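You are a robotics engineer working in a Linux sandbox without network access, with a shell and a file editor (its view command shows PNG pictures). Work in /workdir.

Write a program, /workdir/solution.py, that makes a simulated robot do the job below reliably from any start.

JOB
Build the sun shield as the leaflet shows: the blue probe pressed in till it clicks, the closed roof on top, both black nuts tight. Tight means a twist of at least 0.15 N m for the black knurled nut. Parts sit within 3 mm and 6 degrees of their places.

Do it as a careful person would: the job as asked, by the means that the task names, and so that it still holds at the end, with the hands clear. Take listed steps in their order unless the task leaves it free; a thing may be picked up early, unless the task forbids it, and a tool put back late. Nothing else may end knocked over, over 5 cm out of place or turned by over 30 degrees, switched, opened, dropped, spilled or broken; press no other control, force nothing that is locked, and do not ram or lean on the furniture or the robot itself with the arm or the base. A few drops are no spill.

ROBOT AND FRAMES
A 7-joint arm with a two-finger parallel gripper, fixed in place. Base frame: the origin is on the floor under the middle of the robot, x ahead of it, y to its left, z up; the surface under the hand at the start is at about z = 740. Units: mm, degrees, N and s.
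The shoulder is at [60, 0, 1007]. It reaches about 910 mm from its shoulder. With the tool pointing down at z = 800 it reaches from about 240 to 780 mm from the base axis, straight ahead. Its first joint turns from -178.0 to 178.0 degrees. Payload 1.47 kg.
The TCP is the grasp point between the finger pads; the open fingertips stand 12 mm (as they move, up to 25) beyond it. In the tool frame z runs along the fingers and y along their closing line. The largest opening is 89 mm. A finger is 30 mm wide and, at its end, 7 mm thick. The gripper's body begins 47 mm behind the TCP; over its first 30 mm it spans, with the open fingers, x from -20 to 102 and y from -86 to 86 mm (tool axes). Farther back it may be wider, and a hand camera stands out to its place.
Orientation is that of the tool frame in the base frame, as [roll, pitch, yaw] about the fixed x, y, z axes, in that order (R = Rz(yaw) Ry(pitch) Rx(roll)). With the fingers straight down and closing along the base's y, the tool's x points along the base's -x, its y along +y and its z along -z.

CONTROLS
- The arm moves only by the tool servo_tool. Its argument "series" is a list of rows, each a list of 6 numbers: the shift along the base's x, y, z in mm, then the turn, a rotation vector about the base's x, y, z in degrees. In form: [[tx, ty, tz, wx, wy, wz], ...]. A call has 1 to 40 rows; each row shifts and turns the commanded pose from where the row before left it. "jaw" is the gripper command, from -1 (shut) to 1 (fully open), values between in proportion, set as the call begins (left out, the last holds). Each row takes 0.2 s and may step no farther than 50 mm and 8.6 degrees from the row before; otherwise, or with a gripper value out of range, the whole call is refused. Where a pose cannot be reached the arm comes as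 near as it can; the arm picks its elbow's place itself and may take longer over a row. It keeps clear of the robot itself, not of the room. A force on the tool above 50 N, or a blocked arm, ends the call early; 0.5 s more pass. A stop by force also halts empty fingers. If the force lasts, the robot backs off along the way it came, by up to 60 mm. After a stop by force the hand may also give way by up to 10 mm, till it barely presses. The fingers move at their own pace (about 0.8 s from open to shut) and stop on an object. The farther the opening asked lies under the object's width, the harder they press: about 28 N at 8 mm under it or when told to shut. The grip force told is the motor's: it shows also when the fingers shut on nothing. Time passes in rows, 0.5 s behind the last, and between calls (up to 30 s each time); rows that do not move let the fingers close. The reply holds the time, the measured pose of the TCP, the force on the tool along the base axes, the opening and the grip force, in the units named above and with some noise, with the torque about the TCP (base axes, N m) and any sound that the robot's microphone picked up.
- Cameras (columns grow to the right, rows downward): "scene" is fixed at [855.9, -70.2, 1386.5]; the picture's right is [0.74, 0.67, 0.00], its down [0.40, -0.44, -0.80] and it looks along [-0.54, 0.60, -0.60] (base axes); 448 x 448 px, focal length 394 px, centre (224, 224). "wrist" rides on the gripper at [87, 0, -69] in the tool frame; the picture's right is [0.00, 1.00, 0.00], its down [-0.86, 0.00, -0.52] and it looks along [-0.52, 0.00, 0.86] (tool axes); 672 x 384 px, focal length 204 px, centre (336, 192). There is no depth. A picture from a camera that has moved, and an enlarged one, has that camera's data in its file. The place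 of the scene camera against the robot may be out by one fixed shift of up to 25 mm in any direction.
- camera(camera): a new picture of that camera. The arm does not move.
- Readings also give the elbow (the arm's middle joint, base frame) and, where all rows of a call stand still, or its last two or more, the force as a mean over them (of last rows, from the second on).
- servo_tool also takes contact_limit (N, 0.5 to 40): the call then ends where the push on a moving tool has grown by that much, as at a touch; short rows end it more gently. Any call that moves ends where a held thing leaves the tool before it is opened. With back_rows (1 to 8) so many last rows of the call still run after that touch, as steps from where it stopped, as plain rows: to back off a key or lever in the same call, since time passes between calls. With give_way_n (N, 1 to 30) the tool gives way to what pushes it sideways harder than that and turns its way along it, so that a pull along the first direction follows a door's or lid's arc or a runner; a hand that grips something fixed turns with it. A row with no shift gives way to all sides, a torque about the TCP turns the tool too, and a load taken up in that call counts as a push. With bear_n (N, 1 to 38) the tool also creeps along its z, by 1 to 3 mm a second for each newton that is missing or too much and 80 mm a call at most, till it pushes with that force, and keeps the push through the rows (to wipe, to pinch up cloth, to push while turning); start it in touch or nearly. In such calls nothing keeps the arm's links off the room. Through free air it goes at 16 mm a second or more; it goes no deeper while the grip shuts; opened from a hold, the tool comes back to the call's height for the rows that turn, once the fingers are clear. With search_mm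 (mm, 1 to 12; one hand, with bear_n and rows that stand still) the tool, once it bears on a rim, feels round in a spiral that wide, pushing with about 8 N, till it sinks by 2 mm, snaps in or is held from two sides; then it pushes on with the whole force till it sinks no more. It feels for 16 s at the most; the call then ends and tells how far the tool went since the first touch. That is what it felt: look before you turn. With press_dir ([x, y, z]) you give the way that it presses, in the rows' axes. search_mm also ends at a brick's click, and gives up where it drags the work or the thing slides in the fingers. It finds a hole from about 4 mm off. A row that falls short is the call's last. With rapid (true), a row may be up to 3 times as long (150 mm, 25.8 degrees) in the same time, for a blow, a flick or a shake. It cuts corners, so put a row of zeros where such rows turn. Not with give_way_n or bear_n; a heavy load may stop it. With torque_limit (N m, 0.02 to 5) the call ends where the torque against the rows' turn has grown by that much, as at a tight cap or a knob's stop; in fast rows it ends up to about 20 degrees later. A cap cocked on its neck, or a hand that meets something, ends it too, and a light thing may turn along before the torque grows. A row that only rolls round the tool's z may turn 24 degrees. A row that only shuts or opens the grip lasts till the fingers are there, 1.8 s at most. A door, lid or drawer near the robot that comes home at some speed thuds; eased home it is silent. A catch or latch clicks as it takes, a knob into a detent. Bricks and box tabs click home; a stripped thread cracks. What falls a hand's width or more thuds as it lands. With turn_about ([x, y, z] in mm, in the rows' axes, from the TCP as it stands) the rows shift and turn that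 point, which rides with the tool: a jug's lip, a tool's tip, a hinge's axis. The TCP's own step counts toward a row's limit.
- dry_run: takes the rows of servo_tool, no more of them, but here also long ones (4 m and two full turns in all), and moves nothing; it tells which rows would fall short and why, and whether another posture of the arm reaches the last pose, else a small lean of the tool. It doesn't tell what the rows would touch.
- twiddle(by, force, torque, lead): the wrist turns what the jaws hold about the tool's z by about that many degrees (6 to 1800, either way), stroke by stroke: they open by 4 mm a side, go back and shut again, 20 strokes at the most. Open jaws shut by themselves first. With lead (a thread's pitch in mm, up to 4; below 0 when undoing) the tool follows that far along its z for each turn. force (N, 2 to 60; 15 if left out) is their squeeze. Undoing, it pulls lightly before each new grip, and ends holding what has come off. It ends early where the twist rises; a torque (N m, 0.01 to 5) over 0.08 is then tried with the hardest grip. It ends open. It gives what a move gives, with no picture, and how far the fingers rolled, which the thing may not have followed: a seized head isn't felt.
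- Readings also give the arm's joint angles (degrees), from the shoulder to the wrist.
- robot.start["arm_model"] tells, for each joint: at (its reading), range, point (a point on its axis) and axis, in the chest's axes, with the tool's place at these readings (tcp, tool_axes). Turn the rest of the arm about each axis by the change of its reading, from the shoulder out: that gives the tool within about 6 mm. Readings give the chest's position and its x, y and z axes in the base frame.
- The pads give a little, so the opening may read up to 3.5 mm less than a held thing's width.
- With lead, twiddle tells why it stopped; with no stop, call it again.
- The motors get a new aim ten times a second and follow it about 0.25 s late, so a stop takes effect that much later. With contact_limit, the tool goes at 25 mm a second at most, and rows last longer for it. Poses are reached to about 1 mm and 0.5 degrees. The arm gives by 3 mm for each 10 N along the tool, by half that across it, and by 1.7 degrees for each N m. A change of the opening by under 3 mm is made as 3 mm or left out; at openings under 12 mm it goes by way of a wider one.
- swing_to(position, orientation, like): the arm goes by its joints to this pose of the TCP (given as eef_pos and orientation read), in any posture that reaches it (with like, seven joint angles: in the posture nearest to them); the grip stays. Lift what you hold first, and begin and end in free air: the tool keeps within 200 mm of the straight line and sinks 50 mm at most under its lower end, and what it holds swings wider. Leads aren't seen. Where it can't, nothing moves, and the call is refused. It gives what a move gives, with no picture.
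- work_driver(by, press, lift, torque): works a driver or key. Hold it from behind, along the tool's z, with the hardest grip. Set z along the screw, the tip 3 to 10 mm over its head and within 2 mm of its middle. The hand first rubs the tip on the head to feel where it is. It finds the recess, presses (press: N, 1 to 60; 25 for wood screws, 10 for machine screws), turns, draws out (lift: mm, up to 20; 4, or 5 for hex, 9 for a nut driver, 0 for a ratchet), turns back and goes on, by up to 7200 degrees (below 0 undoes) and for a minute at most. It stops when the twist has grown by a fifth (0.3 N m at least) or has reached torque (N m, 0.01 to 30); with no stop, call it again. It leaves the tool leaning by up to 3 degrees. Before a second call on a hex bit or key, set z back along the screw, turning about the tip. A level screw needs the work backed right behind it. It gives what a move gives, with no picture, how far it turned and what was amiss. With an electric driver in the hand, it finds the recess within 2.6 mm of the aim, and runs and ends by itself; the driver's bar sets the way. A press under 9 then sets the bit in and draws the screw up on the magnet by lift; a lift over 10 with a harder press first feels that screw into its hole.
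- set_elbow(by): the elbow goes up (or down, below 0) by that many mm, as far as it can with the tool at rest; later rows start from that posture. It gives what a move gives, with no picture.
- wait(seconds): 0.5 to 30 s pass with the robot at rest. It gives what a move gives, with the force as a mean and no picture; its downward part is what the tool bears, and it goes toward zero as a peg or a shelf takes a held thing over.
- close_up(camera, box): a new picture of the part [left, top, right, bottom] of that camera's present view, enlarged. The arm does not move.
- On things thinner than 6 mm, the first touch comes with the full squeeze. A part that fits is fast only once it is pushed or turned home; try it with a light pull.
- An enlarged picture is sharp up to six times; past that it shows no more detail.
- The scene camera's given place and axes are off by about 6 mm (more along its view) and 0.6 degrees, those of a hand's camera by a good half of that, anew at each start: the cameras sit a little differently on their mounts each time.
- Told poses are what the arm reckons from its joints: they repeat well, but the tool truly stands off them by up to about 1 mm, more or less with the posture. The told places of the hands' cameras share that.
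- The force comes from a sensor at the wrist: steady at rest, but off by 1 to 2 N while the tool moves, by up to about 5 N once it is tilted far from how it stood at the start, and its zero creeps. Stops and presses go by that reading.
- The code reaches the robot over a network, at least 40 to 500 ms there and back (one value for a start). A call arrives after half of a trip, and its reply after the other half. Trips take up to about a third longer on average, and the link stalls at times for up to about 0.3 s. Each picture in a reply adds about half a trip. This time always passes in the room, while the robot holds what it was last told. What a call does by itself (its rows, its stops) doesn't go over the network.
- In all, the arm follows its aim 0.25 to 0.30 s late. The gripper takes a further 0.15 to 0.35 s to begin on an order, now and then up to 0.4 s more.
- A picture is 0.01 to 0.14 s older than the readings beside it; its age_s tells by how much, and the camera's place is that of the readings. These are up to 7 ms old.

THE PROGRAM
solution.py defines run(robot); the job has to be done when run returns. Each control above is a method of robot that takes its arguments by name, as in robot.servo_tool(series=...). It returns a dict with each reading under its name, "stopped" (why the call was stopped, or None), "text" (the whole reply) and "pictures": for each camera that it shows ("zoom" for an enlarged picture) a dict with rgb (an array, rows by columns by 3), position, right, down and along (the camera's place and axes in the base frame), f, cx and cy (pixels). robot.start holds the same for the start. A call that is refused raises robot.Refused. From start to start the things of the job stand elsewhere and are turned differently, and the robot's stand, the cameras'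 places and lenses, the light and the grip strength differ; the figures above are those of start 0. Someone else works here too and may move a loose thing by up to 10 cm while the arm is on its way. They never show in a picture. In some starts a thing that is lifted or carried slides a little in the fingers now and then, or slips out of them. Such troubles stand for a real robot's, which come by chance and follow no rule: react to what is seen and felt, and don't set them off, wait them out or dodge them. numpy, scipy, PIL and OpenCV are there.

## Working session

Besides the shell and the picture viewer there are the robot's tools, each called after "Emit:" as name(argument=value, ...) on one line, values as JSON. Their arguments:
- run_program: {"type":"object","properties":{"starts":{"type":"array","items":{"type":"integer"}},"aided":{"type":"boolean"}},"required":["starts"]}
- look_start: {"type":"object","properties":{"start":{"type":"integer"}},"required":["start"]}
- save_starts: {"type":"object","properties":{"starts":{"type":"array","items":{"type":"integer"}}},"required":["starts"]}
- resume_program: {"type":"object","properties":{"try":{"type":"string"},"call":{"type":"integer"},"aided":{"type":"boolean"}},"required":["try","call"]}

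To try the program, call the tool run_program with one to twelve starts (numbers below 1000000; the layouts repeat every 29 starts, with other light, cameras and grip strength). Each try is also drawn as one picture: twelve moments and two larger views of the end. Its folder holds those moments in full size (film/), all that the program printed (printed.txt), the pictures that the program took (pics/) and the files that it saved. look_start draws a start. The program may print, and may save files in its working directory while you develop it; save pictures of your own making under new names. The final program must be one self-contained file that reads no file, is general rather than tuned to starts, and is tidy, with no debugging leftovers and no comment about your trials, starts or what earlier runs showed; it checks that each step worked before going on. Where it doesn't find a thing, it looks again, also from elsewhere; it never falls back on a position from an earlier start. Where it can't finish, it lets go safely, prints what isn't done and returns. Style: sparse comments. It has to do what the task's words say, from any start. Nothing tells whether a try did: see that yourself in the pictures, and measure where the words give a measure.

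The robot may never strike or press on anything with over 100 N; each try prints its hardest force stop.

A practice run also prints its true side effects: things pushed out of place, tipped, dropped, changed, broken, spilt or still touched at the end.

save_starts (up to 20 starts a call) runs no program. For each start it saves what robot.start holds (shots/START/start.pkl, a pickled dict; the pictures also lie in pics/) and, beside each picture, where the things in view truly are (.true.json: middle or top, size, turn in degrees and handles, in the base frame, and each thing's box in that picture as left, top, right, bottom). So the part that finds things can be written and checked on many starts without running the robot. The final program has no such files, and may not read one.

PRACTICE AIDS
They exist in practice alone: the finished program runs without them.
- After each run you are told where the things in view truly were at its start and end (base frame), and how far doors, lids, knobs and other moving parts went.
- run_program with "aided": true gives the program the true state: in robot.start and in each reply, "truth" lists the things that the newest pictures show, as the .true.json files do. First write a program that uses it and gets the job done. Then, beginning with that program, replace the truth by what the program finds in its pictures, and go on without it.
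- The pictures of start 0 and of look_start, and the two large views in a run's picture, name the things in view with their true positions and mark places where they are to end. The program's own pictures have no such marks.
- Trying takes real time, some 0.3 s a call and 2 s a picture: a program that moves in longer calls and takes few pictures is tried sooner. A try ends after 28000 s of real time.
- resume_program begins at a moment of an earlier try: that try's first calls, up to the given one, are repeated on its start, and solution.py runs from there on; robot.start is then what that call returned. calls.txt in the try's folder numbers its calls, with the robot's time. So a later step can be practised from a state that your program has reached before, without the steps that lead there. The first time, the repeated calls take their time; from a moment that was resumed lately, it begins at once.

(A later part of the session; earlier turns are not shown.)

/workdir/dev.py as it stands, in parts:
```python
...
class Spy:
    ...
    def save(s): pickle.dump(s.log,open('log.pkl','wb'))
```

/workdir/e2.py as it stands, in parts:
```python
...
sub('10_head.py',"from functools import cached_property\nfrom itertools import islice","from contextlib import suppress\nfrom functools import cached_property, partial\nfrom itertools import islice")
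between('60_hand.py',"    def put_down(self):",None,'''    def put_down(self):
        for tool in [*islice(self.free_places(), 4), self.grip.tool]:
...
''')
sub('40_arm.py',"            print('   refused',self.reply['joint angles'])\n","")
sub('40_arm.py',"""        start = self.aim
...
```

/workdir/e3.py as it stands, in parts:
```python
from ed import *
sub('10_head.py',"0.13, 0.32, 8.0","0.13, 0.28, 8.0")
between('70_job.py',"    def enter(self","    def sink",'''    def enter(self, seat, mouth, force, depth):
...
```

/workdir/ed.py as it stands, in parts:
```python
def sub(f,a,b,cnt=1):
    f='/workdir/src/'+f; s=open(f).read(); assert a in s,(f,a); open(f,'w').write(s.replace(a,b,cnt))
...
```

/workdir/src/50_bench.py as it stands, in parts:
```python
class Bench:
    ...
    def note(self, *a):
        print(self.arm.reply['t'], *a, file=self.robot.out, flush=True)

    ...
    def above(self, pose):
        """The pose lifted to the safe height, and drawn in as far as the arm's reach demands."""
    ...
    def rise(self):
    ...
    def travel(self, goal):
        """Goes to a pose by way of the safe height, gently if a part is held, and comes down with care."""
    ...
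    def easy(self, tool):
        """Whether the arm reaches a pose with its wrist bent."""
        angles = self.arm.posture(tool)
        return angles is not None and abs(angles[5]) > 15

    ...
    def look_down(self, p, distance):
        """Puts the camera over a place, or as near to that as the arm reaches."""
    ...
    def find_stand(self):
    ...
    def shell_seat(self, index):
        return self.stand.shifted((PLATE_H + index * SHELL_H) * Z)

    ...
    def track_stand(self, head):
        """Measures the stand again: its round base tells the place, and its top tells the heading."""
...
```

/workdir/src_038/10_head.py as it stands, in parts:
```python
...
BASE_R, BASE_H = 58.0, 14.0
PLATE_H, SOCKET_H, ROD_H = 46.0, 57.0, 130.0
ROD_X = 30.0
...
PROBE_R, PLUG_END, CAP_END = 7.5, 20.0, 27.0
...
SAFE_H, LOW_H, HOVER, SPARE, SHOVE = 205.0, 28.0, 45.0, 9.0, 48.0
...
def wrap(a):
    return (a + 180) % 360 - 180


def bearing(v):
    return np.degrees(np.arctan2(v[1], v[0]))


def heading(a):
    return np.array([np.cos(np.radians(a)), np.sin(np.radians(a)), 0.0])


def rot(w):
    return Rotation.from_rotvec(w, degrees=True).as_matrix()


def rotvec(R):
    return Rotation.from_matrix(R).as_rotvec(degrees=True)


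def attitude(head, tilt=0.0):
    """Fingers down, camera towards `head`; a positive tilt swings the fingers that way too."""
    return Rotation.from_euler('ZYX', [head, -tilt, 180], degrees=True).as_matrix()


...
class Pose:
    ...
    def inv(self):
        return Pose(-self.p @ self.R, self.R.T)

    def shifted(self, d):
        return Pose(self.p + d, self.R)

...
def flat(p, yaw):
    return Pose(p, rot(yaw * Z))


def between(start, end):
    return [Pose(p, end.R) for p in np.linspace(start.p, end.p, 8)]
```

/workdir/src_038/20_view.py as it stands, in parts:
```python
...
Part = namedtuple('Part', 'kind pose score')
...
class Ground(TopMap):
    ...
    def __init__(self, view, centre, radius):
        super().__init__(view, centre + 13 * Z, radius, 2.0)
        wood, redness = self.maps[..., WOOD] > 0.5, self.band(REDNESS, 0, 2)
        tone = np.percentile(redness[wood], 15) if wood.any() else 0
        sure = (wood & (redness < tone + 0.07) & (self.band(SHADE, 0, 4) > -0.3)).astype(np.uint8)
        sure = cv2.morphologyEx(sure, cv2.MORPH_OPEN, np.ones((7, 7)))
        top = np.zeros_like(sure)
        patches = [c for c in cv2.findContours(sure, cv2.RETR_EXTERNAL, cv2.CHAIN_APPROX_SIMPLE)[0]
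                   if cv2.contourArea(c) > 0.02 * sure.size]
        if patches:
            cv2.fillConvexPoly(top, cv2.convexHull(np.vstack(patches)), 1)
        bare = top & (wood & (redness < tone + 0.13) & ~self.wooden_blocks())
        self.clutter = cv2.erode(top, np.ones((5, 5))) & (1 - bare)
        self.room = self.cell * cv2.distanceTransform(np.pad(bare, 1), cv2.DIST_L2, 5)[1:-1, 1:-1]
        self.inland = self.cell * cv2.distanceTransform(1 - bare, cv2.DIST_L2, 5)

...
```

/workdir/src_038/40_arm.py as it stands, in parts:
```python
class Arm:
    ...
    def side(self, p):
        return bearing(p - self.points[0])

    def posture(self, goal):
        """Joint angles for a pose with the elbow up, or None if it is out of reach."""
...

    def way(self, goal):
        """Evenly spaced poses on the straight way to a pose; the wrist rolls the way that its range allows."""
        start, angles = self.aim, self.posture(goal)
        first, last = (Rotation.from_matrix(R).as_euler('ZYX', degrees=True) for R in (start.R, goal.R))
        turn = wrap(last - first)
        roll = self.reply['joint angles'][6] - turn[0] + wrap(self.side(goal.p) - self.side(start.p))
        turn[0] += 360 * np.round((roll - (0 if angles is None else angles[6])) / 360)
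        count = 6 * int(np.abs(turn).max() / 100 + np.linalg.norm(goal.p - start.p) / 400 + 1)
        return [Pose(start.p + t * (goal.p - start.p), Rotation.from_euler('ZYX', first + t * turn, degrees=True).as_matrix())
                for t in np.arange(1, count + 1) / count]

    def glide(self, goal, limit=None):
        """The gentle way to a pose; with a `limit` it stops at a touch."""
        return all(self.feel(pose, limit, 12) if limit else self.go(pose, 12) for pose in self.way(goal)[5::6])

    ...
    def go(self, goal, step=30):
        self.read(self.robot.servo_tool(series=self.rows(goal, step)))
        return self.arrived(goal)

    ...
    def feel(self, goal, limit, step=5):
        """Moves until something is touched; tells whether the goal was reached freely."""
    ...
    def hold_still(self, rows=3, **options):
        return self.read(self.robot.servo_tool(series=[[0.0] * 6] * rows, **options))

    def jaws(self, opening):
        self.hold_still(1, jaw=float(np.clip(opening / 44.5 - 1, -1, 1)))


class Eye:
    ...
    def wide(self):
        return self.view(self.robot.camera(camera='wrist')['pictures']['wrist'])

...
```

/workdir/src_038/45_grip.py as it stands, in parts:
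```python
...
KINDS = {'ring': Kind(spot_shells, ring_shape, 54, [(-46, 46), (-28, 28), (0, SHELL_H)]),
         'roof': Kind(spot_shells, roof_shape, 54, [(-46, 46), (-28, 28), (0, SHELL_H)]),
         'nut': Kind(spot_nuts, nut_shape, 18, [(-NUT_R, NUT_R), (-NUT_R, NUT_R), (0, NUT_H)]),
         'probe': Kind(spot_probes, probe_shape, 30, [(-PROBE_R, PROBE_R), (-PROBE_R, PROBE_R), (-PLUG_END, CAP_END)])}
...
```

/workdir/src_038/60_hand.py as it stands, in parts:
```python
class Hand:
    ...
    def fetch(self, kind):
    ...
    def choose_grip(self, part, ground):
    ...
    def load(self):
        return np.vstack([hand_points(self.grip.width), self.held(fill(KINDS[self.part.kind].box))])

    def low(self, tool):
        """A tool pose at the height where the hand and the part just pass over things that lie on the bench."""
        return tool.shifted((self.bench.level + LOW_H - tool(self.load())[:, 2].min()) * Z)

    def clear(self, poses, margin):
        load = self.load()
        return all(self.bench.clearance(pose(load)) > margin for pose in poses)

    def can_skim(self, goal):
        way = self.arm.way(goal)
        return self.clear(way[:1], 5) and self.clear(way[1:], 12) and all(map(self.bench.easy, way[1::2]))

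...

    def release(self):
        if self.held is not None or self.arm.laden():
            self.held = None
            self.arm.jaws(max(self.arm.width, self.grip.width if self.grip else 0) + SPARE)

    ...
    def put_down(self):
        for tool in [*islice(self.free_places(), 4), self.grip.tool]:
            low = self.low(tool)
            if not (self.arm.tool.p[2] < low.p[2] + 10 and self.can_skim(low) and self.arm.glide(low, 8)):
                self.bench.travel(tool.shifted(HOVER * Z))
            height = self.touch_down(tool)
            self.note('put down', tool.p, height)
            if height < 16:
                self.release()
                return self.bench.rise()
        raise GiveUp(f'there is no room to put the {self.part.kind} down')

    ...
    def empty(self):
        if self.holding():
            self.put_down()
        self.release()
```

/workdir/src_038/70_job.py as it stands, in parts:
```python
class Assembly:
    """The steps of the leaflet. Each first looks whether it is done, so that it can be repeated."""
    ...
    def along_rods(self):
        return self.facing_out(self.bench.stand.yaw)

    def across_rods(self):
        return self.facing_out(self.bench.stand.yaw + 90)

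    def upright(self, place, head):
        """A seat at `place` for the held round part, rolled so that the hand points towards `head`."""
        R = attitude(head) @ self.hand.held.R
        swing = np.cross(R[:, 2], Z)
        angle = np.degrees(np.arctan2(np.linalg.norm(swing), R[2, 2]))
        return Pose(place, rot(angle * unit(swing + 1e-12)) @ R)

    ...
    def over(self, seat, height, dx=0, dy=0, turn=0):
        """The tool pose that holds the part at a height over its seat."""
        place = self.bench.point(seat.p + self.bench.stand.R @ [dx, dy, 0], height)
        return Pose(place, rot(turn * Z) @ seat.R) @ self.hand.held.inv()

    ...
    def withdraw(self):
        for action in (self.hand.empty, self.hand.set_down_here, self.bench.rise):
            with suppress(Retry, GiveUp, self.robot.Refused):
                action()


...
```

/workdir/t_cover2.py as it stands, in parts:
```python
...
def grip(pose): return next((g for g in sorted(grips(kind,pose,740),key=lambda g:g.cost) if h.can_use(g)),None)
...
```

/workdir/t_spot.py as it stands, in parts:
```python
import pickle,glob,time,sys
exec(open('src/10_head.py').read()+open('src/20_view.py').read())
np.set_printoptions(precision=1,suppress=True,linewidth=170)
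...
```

```bash
cd /workdir && for r in runs/038_start203 runs/038_start205 runs/038_start208 runs/038_start209 runs/038_start212 runs/038_start210; do echo $r; awk '/grip probe 15 True/{on=1} /socket/{on=0} on' $r/trace.txt | grep -v -E ' pic |locate|pick' | sed -E 's/F \[[^]]*\] \[[^]]*\]//' | cut -c1-220; done
```

```text
runs/038_start203
92.4 grip probe 15 True 0 0 1.1 97.90238544408449
114.2 high route
62 117.9 servo go<rise<travel  [359.2, 366.0, 944.4] [180.0, 28.1, 97.8]  w 14.4 27.2 [ 56  19   4  96 -18  88 -34] 
63 120.6 servo go<<genexpr><glide  [398.7, 386.5, 971.4] [179.8, -17.2, 71.7]  w 14.4 27.9 [ 46  -2   0 124  10  43 -32] 
64 124.0 servo go<<genexpr><glide  [437.8, 406.4, 998.5] [179.9, -62.0, 45.1]  w 14.4 28.0 [ 82   1 -32 148   8 -31  -4] 
65 131.5 servo feel<travel<carry {'contact_limit': 6} [437.5, 407.0, 838.4] [179.8, -62.0, 45.1]  w 14.4 27.6 [ 72  36 -26 144  -2 -58  17] 
131.5 held [ 0.15  0.   25.35] [ 0.49  0.16 -0.35 -0.02 -0.35 -0.01] 0.88 [ 0.49  0.16 -0.35 -0.02 -0.35 -0.01] 0.88
runs/038_start205
38.9 grip probe 15 True 0 0 1.5 104.90764013741246
37 51.2 servo go<rise<travel  [455.1, 310.9, 945.0] [179.9, 27.9, 104.8]  w 23.6 0.0 [ 45  19   4  97 -24  82 -48] 
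38 53.5 swing swing<travel<view_stand  [254.9, 362.7, 958.3] [179.9, -4.1, 45.0]  w 23.6 0.2 [ 61 -13   2 133  -1  56  18] 
53.5 track [-0.13 -0.12  0.  ] 1.0
53.5    top -0.029456870053365947 0.9210526315789473
40 55.4 servo hold_still<jaws<probe_gap {'jaw': 1.0} [255.0, 362.7, 958.1] [179.9, -4.0, 45.1]  w 88.3 0.0 [ 61 -13   2 133  -1  56  18] 
41 57.0 swing swing<travel<probe_gap  [356.0, 463.6, 945.1] [179.8, -5.0, 45.2]  w 88.3 0.1 [ 58  13   0 106  -2  56  14] 
42 57.9 servo feel<travel<probe_gap {'contact_limit': 6} [356.2, 463.9, 942.4] [179.9, -5.1, 45.2]  w 88.3 0.0 [ 58  13   0 106  -2  56  14] 
57.9 probe gap 0 [ 0.78  0.28 57.  ] [ 0.    0.   -3.33 -3.19  0.48  0.  ] 0.09090909090909091
57.9 probe gap 4 [ 0.78  0.28 57.  ] [ 0.  0.  0. -0.  0.  0.] 0.0
57.9 probe gap 8 [ 0.78  0.28 57.  ] [ 0.01 -0.    0.63  0.51  1.55 -0.  ] 0.011363636363636364
44 59.9 swing swing<travel<view_stand  [254.4, 362.7, 957.5] [180.0, -4.0, 45.2]  w 88.3 0.1 [ 63 -13  -1 133  -2  56  18] 
59.9 track [0.05 0.12 0.  ] 1.0
59.9    top -0.049697364033704616 0.9342105263157895
46 61.6 swing swing<travel<look_down  [281.1, 366.7, 1062.6] [179.8, -15.9, 59.1]  w 88.3 0.0 [ 60 -22  -1 128  -1  58   0] 
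48 64.2 swing swing<travel<look_down  [330.1, 238.7, 945.6] [180.0, -16.0, 42.1]  w 88.3 0.0 [ 41 -32   0 155   1  41  -1] 
64.2 grip probe 15 False 0 20 21.1 89.99568104737052
61 85.9 servo feel<<genexpr><glide {'contact_limit': 8} [434.0, 310.4, 797.1] [179.8, 0.1, 89.9]  w 14.8 27.0 [ 39  18   0 125   0  37 -50] 
62 89.0 servo feel<touch_down<put_down {'contact_limit': 4} [433.7, 310.4, 767.9] [179.7, 0.1, 89.9]  w 14.8 27.1 [ 39  22   1 125  -1  33 -50] ["stopped in row 11: the force on the tool changed by as much as was asked; 
89.0 put down [433.77 310.36 766.8 ] 2.5693412695570714
63 90.3 servo hold_still<jaws<release {'jaw': -0.46} [433.7, 310.3, 767.9] [179.8, 0.1, 89.9]  w 23.6 0.0 [ 39  22   1 125  -1  33 -50] 
64 92.8 servo go<rise<put_down  [433.6, 310.5, 946.0] [179.8, -0.1, 90.0]  w 23.6 0.0 [ 38   4   2 116   0  60 -50] 
65 94.7 swing swing<travel<look_down  [280.6, 366.2, 1062.8] [179.9, -16.2, 59.1]  w 23.6 0.1 [ 59 -23   0 129   0  58   0] 
67 97.6 swing swing<travel<look_down  [382.1, 269.1, 945.6] [-179.9, -16.0, 40.2]  w 23.6 0.1 [ 39 -19   1 145   1  38  -1] 
97.6 grip probe 15 True 0 0 1.1 89.99520048305529
115.3 high route
80 118.1 servo go<rise<travel  [429.7, 321.7, 944.5] [179.8, 27.9, 90.2]  w 14.4 26.7 [ 47  22   4  92 -19  88 -36] 
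81 120.4 servo go<<genexpr><glide  [362.6, 363.4, 972.4] [-179.7, -17.2, 67.2]  w 14.4 27.2 [ 44 -10   5 132  10  42 -26] 
82 122.7 servo go<<genexpr><glide  [296.0, 405.7, 999.8] [-179.6, -62.1, 44.3]  w 14.4 26.8 [ 11 -26  60 162  19 -25  13] 
83 130.1 servo feel<travel<carry {'contact_limit': 6} [295.8, 406.5, 837.1] [179.9, -62.1, 44.8]  w 14.4 26.2 [-54 -45 127 160  13 -56  41] 
130.1 held [ 0.81 -0.   24.52] [ 0.01  0.08  0.26  0.01 -0.44  0.01] 0.8289473684210527 [ 0.01  0.08  0.26  0.01 -0.44  0.01] 0.8289473684210527
runs/038_start208
46.5 grip probe 15 True 0 0 4.2 -21.072132160212476
68.7 high route
43 71.8 servo go<rise<travel  [553.3, 327.7, 944.8] [-179.8, 28.0, -21.1]  w 14.8 27.8 [24 44  1 57 19 98 46] 
44 74.4 servo go<<genexpr><glide  [477.5, 349.0, 971.3] [-179.9, -16.8, 11.9]  w 14.8 28.5 [ 40   4   2 116 -12  46  38] 
45 77.5 servo go<<genexpr><glide  [401.4, 371.6, 998.1] [-179.9, -61.7, 45.0]  w 14.8 28.1 [-25 -20  62 156 -30 -34  37] 
46 84.8 servo feel<travel<carry {'contact_limit': 6} [401.8, 371.2, 838.0] [-179.9, -61.7, 44.9]  w 14.8 27.9 [-81 -47 126 152 -10 -66  41] 
84.8 held [ 0.47  0.   24.92] [ 0.64 -0.22  0.34 -0.08 -0.49 -0.05] 0.8421052631578947 [ 0.64 -0.22  0.34 -0.08 -0.49 -0.05] 0.8421052631578947
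runs/038_start209
32.8 grip probe 15 True 0 0 6.0 -1.2527477120074646
49.0 high route
43 52.0 servo go<rise<travel  [516.7, 72.4, 943.7] [179.9, 28.2, -0.9]  w 14.8 28.5 [ 7 23  0 89  4 96  7] 
44 54.6 servo go<<genexpr><glide  [495.4, 186.1, 972.5] [179.8, -17.0, 22.1]  w 14.8 27.7 [ 15 -11   8 133   2  40   0] 
45 57.2 servo go<<genexpr><glide  [475.0, 300.2, 999.9] [-179.7, -61.8, 44.7]  w 14.8 28.2 [111 -28 -68 154  24 -30 -44] 
46 64.2 servo feel<travel<carry {'contact_limit': 6} [474.9, 300.0, 840.1] [-179.6, -61.8, 44.6]  w 14.8 27.8 [ 153  -53 -119  152    5  -58  -52] 
64.2 held [ 0.4   0.   24.96] [ 0.1  -0.24 -0.72 -0.04 -0.4  -0.03] 0.8421052631578947 [ 0.11 -0.23 -0.72 -0.04 -0.39 -0.03] 0.8421052631578947
runs/038_start212
73.2 grip probe 15 True 0 0 1.6 137.82151910632572
88.8 high route
66 92.1 servo go<rise<travel  [278.8, 555.6, 945.0] [-179.9, 28.0, 137.6]  w 14.8 28.0 [ 77  39   2  67 -25  90 -55] 
67 94.8 servo go<<genexpr><glide  [322.9, 515.7, 973.2] [179.7, -17.0, 91.6]  w 14.8 27.6 [ 58  10   3 108  11  47 -38] 
68 98.0 servo go<<genexpr><glide  [367.1, 476.0, 1000.8] [179.6, -62.0, 45.4]  w 14.8 27.6 [  49   -2    6  128 -129   12  135] 
69 105.0 servo feel<travel<carry {'contact_limit': 6} [367.0, 475.9, 841.0] [179.7, -62.1, 45.3]  w 14.8 28.2 [  51   17    9  131 -153   33  162] 
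105.0 held [ 0.21  0.   25.4 ] [ 0.38 -0.28 -0.75 -0.11  0.2  -0.08] 0.8552631578947368 [ 0.37 -0.28 -0.74 -0.12  0.19 -0.08] 0.8552631578947368
runs/038_start210
85.2 grip probe 15 True 0 0 4.6 8.053970245466148
105.0 route [178.55 -44.53  36.29] [178.55 -44.53  48.  ] [  0.   0. 179.] 2042.8026409262784
62 110.0 servo feel<<genexpr><glide {'contact_limit': 8} [460.3, 250.3, 797.9] [179.9, -61.9, 45.0]  w 14.8 27.5 [-32  59  52 156  -8 -62 -54] 
63 112.9 servo go<carry<plug_in  [461.1, 249.8, 928.4] [179.9, -61.9, 45.0]  w 14.8 27.8 [-61  31  88 164   0 -42 -36] 
64 115.8 servo go<carry<plug_in  [366.7, 407.4, 928.3] [180.0, -61.9, 44.9]  w 14.8 27.9 [ -1  26  71 152  37 -58 -35] 
65 120.2 servo feel<carry<plug_in {'contact_limit': 6} [366.6, 408.0, 838.2] [-179.9, -61.9, 45.0]  w 14.8 27.7 [ 13  48  52 148  24 -74 -37] 
120.2 held [ 0.99  0.   24.69] [ 0.85 -0.02 -0.62 -0.06 -0.64 -0.04] 0.7763157894736842 [ 0.74 -0.03 -0.54 -0.06 -0.79 -0.04] 0.7733333333333333
```

```bash
cd /workdir && python3 - <<'E'
from ed import *
sub('10_head.py','''def between(start, end):
    return [Pose(p, end.R) for p in np.linspace(start.p, end.p, 8)]''','''def between(start, end):
    turn = rotvec(end.R @ start.R.T)
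    return [Pose(start.p + t * (end.p - start.p), rot(t * turn) @ start.R) for t in np.linspace(0, 1, 9)]''')
sub('40_arm.py','''    def way(self, goal):
        """Evenly spaced poses on the straight way to a pose; the wrist rolls the way that its range allows."""
        start, angles = self.aim, self.posture(goal)
''','''    def way(self, start, goal):
        """Evenly spaced poses on the straight way to a pose; the wrist rolls the way that its range allows."""
        before, after = self.reply['joint angles'] if start is self.aim else self.posture(start), self.posture(goal)
''')
sub('40_arm.py','''        roll = self.reply['joint angles'][6] - turn[0] + wrap(self.side(goal.p) - self.side(start.p))
        turn[0] += 360 * np.round((roll - (0 if angles is None else angles[6])) / 360)
''','''        roll = before[6] - turn[0] + wrap(self.side(goal.p) - self.side(start.p))
        turn[0] += 360 * np.round((roll - (0 if after is None else after[6])) / 360)
''')
sub('40_arm.py','self.way(goal)[5::6]','self.way(self.aim, goal)[5::6]')
between('60_hand.py','    def can_skim(self, goal):','    def release(self):','''    def low_at(self, place, R):
        return self.low(Pose(place - R @ self.held.p, R))

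    def can_skim(self, start, goal):
        way = self.arm.way(start, goal)
        return self.clear(way[:1], 5) and self.clear(way[1:], 12) and all(map(self.bench.easy, way[::-2]))

    def low_way(self, goal):
        """The poses of a low way to `goal`, straight or round the stand, or None."""
        bench, start = self.bench, self.arm.aim
        if start.p[2] > self.low(start).p[2] + 10 or not (self.clear([goal], 12) and bench.easy(goal)):
            return None
        if self.can_skim(start, goal):
            return [goal]
        places = np.array([bench.stand.p + r * heading(a) for r in (150, 220) for a in range(0, 360, 30)])
        places = places[bench.ground.at(bench.ground.shore, places) > 50]
        corners = [self.low_at(place, R) for place in places for R in (start.R, goal.R)]
        corners.sort(key=lambda pose: np.linalg.norm(pose.p - start.p) + np.linalg.norm(pose.p - goal.p))
        for corner in corners:
            if self.clear([corner], 12) and self.can_skim(start, corner) and self.can_skim(corner, goal):
                return [corner, goal]
        return None

    def skim(self, way):
        return way is not None and all(self.arm.glide(pose, 8) for pose in way)

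    def stages(self, goal):
        """Yields where the part may rise beside the stand, how high it has to, and a measure of the risk."""
        bench, radius = self.bench, KINDS[self.part.kind].radius
        here = (self.arm.aim @ self.held).p
        sides = [bearing(here - bench.stand.p) + turn for turn in (0, 35, -35)] + [goal.yaw + 180]
        places = [bench.stand.p + (BASE_R + radius + gap) * heading(side) for side in sides for gap in (12, 40, 70)]
        attitudes = [goal.R] + [attitude(goal.yaw)] * bool(goal.R[2, 2] > -0.95)
        for place, R in product([here, *places], attitudes):
            stage = self.low_at(place, R)
            room = radius if place is here else bench.ground.at(bench.ground.room, place[None])[0]
            for height in goal.p[2] + np.arange(0, 130, 10):
                top, end = (Pose(np.r_[pose.p[:2], height], pose.R) for pose in (stage, goal))
                # The part may have slid down in the fingers.
                if self.clear((pose.shifted(-drop * Z) for pose in between(top, end) for drop in (22, 0)), 4):
                    span, detour = np.linalg.norm(top.p - end.p), np.linalg.norm((place - here)[:2])
                    yield stage, top, end, 2 * height + span + detour / 4 + 4 * max(radius - room, 0)
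                    break

    def carry(self, goal):
        """Takes the part to a pose over the stand. It stays low where it can, so that it cannot fall far."""
        arm, bench = self.arm, self.bench
        for stage, top, end, risk in sorted(self.stages(goal), key=lambda route: route[-1]):
            way = self.low_way(stage) if self.clear(between(stage, top), 10) and bench.easy(top) else None
            if way:
                self.note('route', len(way), bench.stand.inv()((arm.aim @ self.held).p), bench.stand.inv()((stage @ self.held).p), bench.stand.inv()((end @ self.held).p), risk)
                between_rods = (end @ self.held).p[2] < bench.level + ROD_H
                if (self.skim(way) and arm.go(top, 25) and (arm.feel(end, 6) if between_rods else arm.go(end, 20))
                        and arm.feel(goal, 6)):
                    return
                break
        self.note('high route')
        bench.travel(goal)

''')
sub('60_hand.py','''            low = self.low(tool)
            if not (self.arm.tool.p[2] < low.p[2] + 10 and self.can_skim(low) and self.arm.glide(low, 8)):
''','''            if not self.skim(self.low_way(self.low(tool))):
''')
sub('20_view.py','''        self.room = self''','''        self.shore = self.cell * cv2.distanceTransform(np.pad(top, 1), cv2.DIST_L2, 5)[1:-1, 1:-1]
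        self.room = self''')
E
cat > t_route.py <<'E'
from devlib import *
import collections,time
class R: pass
r=R(); r.start=pickle.load(open('shots/8/start.pkl','rb')); r.out=open('/dev/null','w')
job=Assembly(r); b,h,arm=job.bench,job.hand,job.arm
class G:
    room='room'; shore='shore'; inland=clutter=None
    def at(s,im,p):
        l=b.stand.inv()(p); sh=np.clip(np.minimum(l[:,1]+150,280-l[:,0]),0,999)
        return sh if im=='shore' else np.minimum(sh,np.clip(np.linalg.norm((p-b.stand.p)[:,:2],axis=1)-62,0,80))
class G0:
    room=inland=clutter=None
    def at(s,im,p): return np.zeros(len(p))
b.ground=G()
def setup(kind,st,pose):
    b.stand=flat([*st,740],-45); b.plugged=kind!='probe'; b.stacked={'probe':0,'ring':1,'roof':3,'nut':4}[kind]
    part=Part(kind,pose,1); g=h.choose_grip(part,G0())
    if g is None or not g.ready: return None
    h.part,h.grip,h.held=part,g,g.tool.inv()@pose
    arm.aim=arm.tool=g.tool.shifted(LOW_H*Z); arm.reply={'joint angles':arm.posture(arm.aim),'t':0}
    if kind=='probe': return job.over(job.upright(b.stand.p,job.across_rods()),SOCKET_H+PLUG_END+12)
    if kind=='nut': return job.over(job.upright(b.stand([ROD_X*rng.choice([1,-1]),0,ROD_H]),job.across_rods()),ROD_H+19)
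    seat=b.shell_seat(b.stacked)
    if (seat@h.held.inv()).R[:,0]@heading(job.along_rods())<0: seat=flat(seat.p,seat.yaw+180)
    return job.over(seat,ROD_H+19)
rng=np.random.default_rng(0)
def cases(kind,n):
    for st in [(454,494),(313,423),(489,317),(383,423)]:
        for _ in range(n):
            rad=KINDS[kind].radius+(75 if kind!='nut' else 55)+rng.uniform(0,1)*130; p=np.r_[st,740]+rad*heading(rng.uniform(0,360)); yaw=rng.uniform(0,360)
            if p[:2]@[.707,.707]<st@np.array([.707,.707])-130: continue
            pose=Pose(p+7.5*Z,rot(yaw*Z)@rot(90*Y)) if kind=='probe' else flat(p,yaw if kind!='nut' else 0)
            goal=setup(kind,st,pose)
            if goal is not None: yield st,pose,goal
if __name__=='__main__':
    kind=sys.argv[1]; C=collections.Counter()
    for st,pose,goal in cases(kind,int(sys.argv[2])):
        t=time.process_time(); res=None
        for stage,top,end,risk in sorted(h.stages(goal),key=lambda r:r[-1]):
            way=h.low_way(stage) if h.clear(between(stage,top),10) and b.easy(top) else None
            if way: res=(len(way),b.stand.inv()((stage@h.held).p).round(),round(stage.R[2,2],2),round((end@h.held).p[2]-740)); break
        C[res and res[-1]]+=1
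        print(st,b.stand.inv()(pose.p)[:2].round(),round(h.grip.tool.yaw),h.grip.cost,res,'%.1fs'%(time.process_time()-t))
    print(C)
E
(python3 t_route.py probe 20 > /tmp/a.txt &  python3 t_route.py nut 10 > /tmp/b.txt;  wait); cat /tmp/a.txt /tmp/b.txt | sed 's/np.float64//g; s/array//g'
```

```text
(454, 494) [ 99. -41.] -31 0 (1, ([  69., -108.,   44.]), (-1.0), 109) 1.9s
(454, 494) [211. -82.] 1 0 (2, ([ 55., -83.,  48.]), (-0.47), 109) 2.1s
(454, 494) [-138.  -42.] 10 0 (2, ([-61., -79.,  48.]), (-0.47), 109) 1.0s
(454, 494) [-132.  177.] -136 0 (2, ([   0., -100.,   48.]), (-0.47), 109) 1.6s
(454, 494) [112. -30.] -77 0 (1, ([ 64., -77.,  48.]), (-0.47), 109) 0.7s
(313, 423) [   3. -119.] -26 0 (1, ([   3., -100.,   48.]), (-0.47), 109) 0.4s
(313, 423) [ 14. 226.] -98 0 (2, ([   0., -100.,   48.]), (-0.47), 109) 1.4s
(313, 423) [171. 134.] -15 0 (2, ([   0., -128.,   48.]), (-0.47), 109) 6.2s
(313, 423) [102.  72.] -40 0 (2, ([   0., -100.,   48.]), (-0.47), 109) 1.0s
(313, 423) [-167. -130.] 84 0 (1, ([ -38., -122.,   44.]), (-1.0), 109) 3.6s
(313, 423) [200.  63.] 96 0 (1, ([61., 79., 44.]), (-1.0), 169) 7.4s
(313, 423) [ 61. -90.] 6 0 (1, ([  71., -106.,   44.]), (-1.0), 109) 3.4s
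(313, 423) [111. -24.] 24 0 (2, ([ 68., -73.,  44.]), (-1.0), 139) 4.1s
(489, 317) [-230.    8.] -161 0 (1, ([   0., -100.,   48.]), (-0.47), 109) 0.9s
(489, 317) [180. -30.] 52 0 (2, ([ 71., -70.,  48.]), (-0.47), 109) 1.5s
(489, 317) [-205.  -53.] -61 0 (1, ([-65., -76.,  48.]), (-0.47), 109) 0.8s
(489, 317) [-106.    7.] 28 0 (2, ([-85., -52.,  44.]), (-1.0), 169) 4.8s
(489, 317) [-113.   -4.] 155 0 (2, ([   0., -100.,   48.]), (-0.47), 109) 1.0s
(489, 317) [135. 100.] -81 0 (2, ([100.,   3.,  48.]), (-0.47), 179) 8.6s
(489, 317) [-115.   89.] -49 0 (2, ([   0., -100.,   48.]), (-0.47), 109) 1.1s
(489, 317) [203. -84.] -120 0 (1, ([ 54., -84.,  48.]), (-0.47), 109) 0.8s
(489, 317) [218.  72.] -91 0 (1, ([60., 80., 44.]), (-1.0), 169) 10.6s
(383, 423) [-76. 163.] -171 0 (2, ([   0., -100.,   48.]), (-0.47), 109) 1.2s
(383, 423) [122. 132.] -82 0 (2, ([   0., -100.,   48.]), (-0.47), 109) 1.0s
(383, 423) [-128.  -11.] 23 0 (2, ([-77., -64.,  48.]), (-0.47), 109) 1.0s
(383, 423) [-179. -125.] -31 0 (1, ([-34., -94.,  48.]), (-0.47), 109) 0.7s
(383, 423) [ 39. 108.] -47 0 (2, ([   0., -100.,   48.]), (-0.47), 109) 1.3s
(383, 423) [-135. -130.] 59 0 (1, ([-135., -130.,   44.]), (-1.0), 109) 9.5s
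(383, 423) [-111. -122.] -76 0 (2, ([-67., -74.,  44.]), (-1.0), 109) 0.7s
Counter({109: 24, 169: 3, 139: 1, 179: 1})
(454, 494) [-123.   96.] 60 12 (2, ([-34., 111.,  28.]), (-0.98), 159) 0.4s
(454, 494) [174.  42.] 30 0 (1, ([142.,  34.,  28.]), (-1.0), 159) 0.2s
(454, 494) [124. 129.] 45 12 (1, ([ 18., 115.,  28.]), (-0.98), 159) 0.2s
(454, 494) [-53. 159.] 60 22 (1, ([-46., 139.,  28.]), (-0.93), 159) 0.4s
(454, 494) [-128.   65.] 60 12 (1, ([-128.,   65.,   28.]), (-0.98), 159) 0.2s
(454, 494) [ 25. -86.] -120 12 (2, ([114., -91.,  28.]), (-0.98), 159) 0.3s
(454, 494) [-153.   -8.] 60 0 (2, ([-91., -72.,  28.]), (-1.0), 159) 0.2s
(454, 494) [ -8. 123.] 45 12 (1, ([ -7., 116.,  28.]), (-0.98), 159) 0.2s
(313, 423) [-130.   56.] 75 0 (1, ([-130.,   56.,   28.]), (-1.0), 159) 0.1s
(313, 423) [-193.   21.] 75 0 (1, ([-145.,   16.,   28.]), (-1.0), 159) 0.1s
(313, 423) [ -22. -113.] 90 0 (1, ([-84., -81.,  28.]), (-1.0), 159) 0.2s
(313, 423) [-113.  151.] 60 0 (1, ([-3., 88., 28.]), (-1.0), 159) 0.1s
(313, 423) [104.   1.] -30 12 (1, ([94., 67., 28.]), (-0.98), 159) 0.1s
(313, 423) [-82. -42.] 30 32 (1, ([-130.,  -67.,   28.]), (-0.85), 159) 0.5s
(313, 423) [46. 92.] 45 0 (1, ([-13.,  87.,  28.]), (-1.0), 159) 0.1s
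(313, 423) [-23. -81.] 60 32 None 2.5s
(313, 423) [-72. 143.] 60 0 (1, ([13., 87., 28.]), (-1.0), 159) 0.1s
(489, 317) [  2. -87.] 30 32 None 3.2s
(489, 317) [114.  62.] 15 0 (1, ([114.,  62.,  28.]), (-1.0), 159) 0.2s
(489, 317) [112. 105.] 30 0 (1, ([18., 86., 28.]), (-1.0), 159) 0.2s
(489, 317) [ 98. -89.] 30 0 (1, ([ 86., -78.,  28.]), (-1.0), 159) 0.2s
(489, 317) [-170.  -43.] 60 0 (1, ([-141.,  -36.,   28.]), (-1.0), 159) 0.2s
(489, 317) [155.  58.] 30 0 (1, ([137.,  51.,  28.]), (-1.0), 159) 0.2s
(489, 317) [161. 107.] 30 0 (1, ([ 43., 108.,  28.]), (-1.0), 159) 0.2s
(489, 317) [146. 115.] 30 0 (1, ([25., 84., 28.]), (-1.0), 159) 0.2s
(489, 317) [199.  19.] 15 0 (1, ([145.,  14.,  28.]), (-1.0), 159) 0.2s
(489, 317) [-85. 106.] 45 0 (1, ([-6., 88., 28.]), (-1.0), 159) 0.2s
(383, 423) [-55. -92.] 60 0 (1, ([-133.,  -59.,   28.]), (-1.0), 159) 0.2s
(383, 423) [ 98. 167.] 45 0 (1, ([ 59., 100.,  28.]), (-1.0), 159) 0.2s
(383, 423) [ 43. -64.] 90 32 (2, ([  81., -121.,   35.]), (-1.0), 169) 0.5s
(383, 423) [-111.  -40.] 90 0 (1, ([-137.,  -50.,   28.]), (-1.0), 159) 0.2s
(383, 423) [-71.  79.] 60 12 (1, ([-59.,  65.,  28.]), (-0.98), 159) 0.2s
(383, 423) [  0. 102.] 45 0 (1, ([ 0., 88., 28.]), (-1.0), 159) 0.2s
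(383, 423) [133. -58.] 30 0 (1, ([133., -58.,  28.]), (-1.0), 159) 0.2s
(383, 423) [-107.  -26.] 15 12 (2, ([-77., -87.,  28.]), (-0.98), 159) 0.2s
Counter({159: 32, None: 2, 169: 1})
```

```bash
cd /workdir && python3 - <<'E'
from ed import *
sub('60_hand.py','for r in (150, 220)','for r in (150, 210)')
E
cat exp_drop.py; cat > exp_drop2.py <<'E'
def run(robot):
    spy=Spy(robot); job=Assembly(spy); spy.job=job; b,h,arm=job.bench,job.hand,job.arm
    mode=MODES[int(abs(robot.start['eef_pos'][0]*10))%len(MODES)]
    print('mode',mode)
    try:
        b.find_stand()
        for k in range(5):
            try:
                h.empty(); b.track_stand(job.across_rods()); h.fetch('probe')
                goal=job.over(job.upright(b.stand.p,job.across_rods()),SOCKET_H+PLUG_END+12)
                if mode=='high':
                    if k%2==0: b.rise()
                    else: b.travel(Pose((b.above(goal).p+b.above(arm.aim).p)/2,goal.R))
                else:
                    for stage,top,end,risk in sorted(h.stages(goal),key=lambda r:r[-1]):
                        way=h.low_way(stage) if h.clear(between(stage,top),10) and b.easy(top) else None
                        if way: break
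                    else: print('no way'); h.put_down(); break
                    ok=h.skim(way) and arm.go(top,25)
                    if k%2: arm.feel(between(top,end)[4],6)
                    if not ok: print('stopped',arm.reply['stopped'])
                at=b.stand.inv()((arm.tool@h.held).p)
                h.held=None; arm.jaws(40); arm.hold_still(15)
                b.look_down(b.stand.p,420); job.eye.wide()
                t=[t for t in spy.truth if 'air probe' in t['name']]
                print('drop at',at.round(),'->',t and b.stand.inv()(t[0]['centre']).round(),t and t[0].get('tilt'))
                if not t or t[0]['centre'][2]<700: break
            except Retry as e: print('retry',e)
    except GiveUp as e: print('giveup',e)
    finally: job.withdraw(); spy.save()
MODES=['low']
E
sh mk.sh exp_drop2.py
```

```text
final_run=run
def run(robot):
    spy=Spy(robot); init=Assembly.__init__
    def hook(self,r): init(self,r); spy.job=self
    Assembly.__init__=hook
    rng=np.random.default_rng(int(abs(robot.start['eef_pos'][0])*10)+SEED)
    gl=Arm.glide; st={'n':0,'name':''}
    def glide(self,goal):
        if self.laden() and st['n']<2 and spy.job.hand.grip.ready and np.linalg.norm((goal.p-spy.job.bench.stand.p)[:2])<90:
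            st['n']+=1
            t=rng.uniform(0.2,0.72); a=self.aim
            gl(self,Pose(a.p+t*(goal.p-a.p),rot(t*rotvec(goal.R@a.R.T))@a.R))
            kind=spy.job.hand.part.kind; where=(self.tool@spy.job.hand.held).p
            key={'ring':'ring','roof':'roof','nut':'nut','probe':'air probe'}[kind]
            self.jaws(self.width+10); spy.job.hand.held=None
            self.hold_still(5)
            spy.job.bench.look_down(where,420); spy.job.eye.wide()
            c=[x for x in spy.truth if key in x['name']]
            print('DROP',st['name'],'rel stand',spy.job.bench.stand.inv()(where).round(),'->',[(spy.job.bench.stand.inv()(x['centre']).round().tolist(),x['tilt']) for x in c],flush=True)
            raise Retry('test drop')
        return gl(self,goal)
    Arm.glide=glide
    att=Assembly.attempt
    def attempt(self,name,step):
        st['n']=0; st['name']=name
        att(self,name,step)
    Assembly.attempt=attempt
    scr=Assembly.screw
    try: final_run(spy)
    finally:
        Assembly.__init__=init; Assembly.attempt=att; Arm.glide=gl; spy.save()
SEED=1
```

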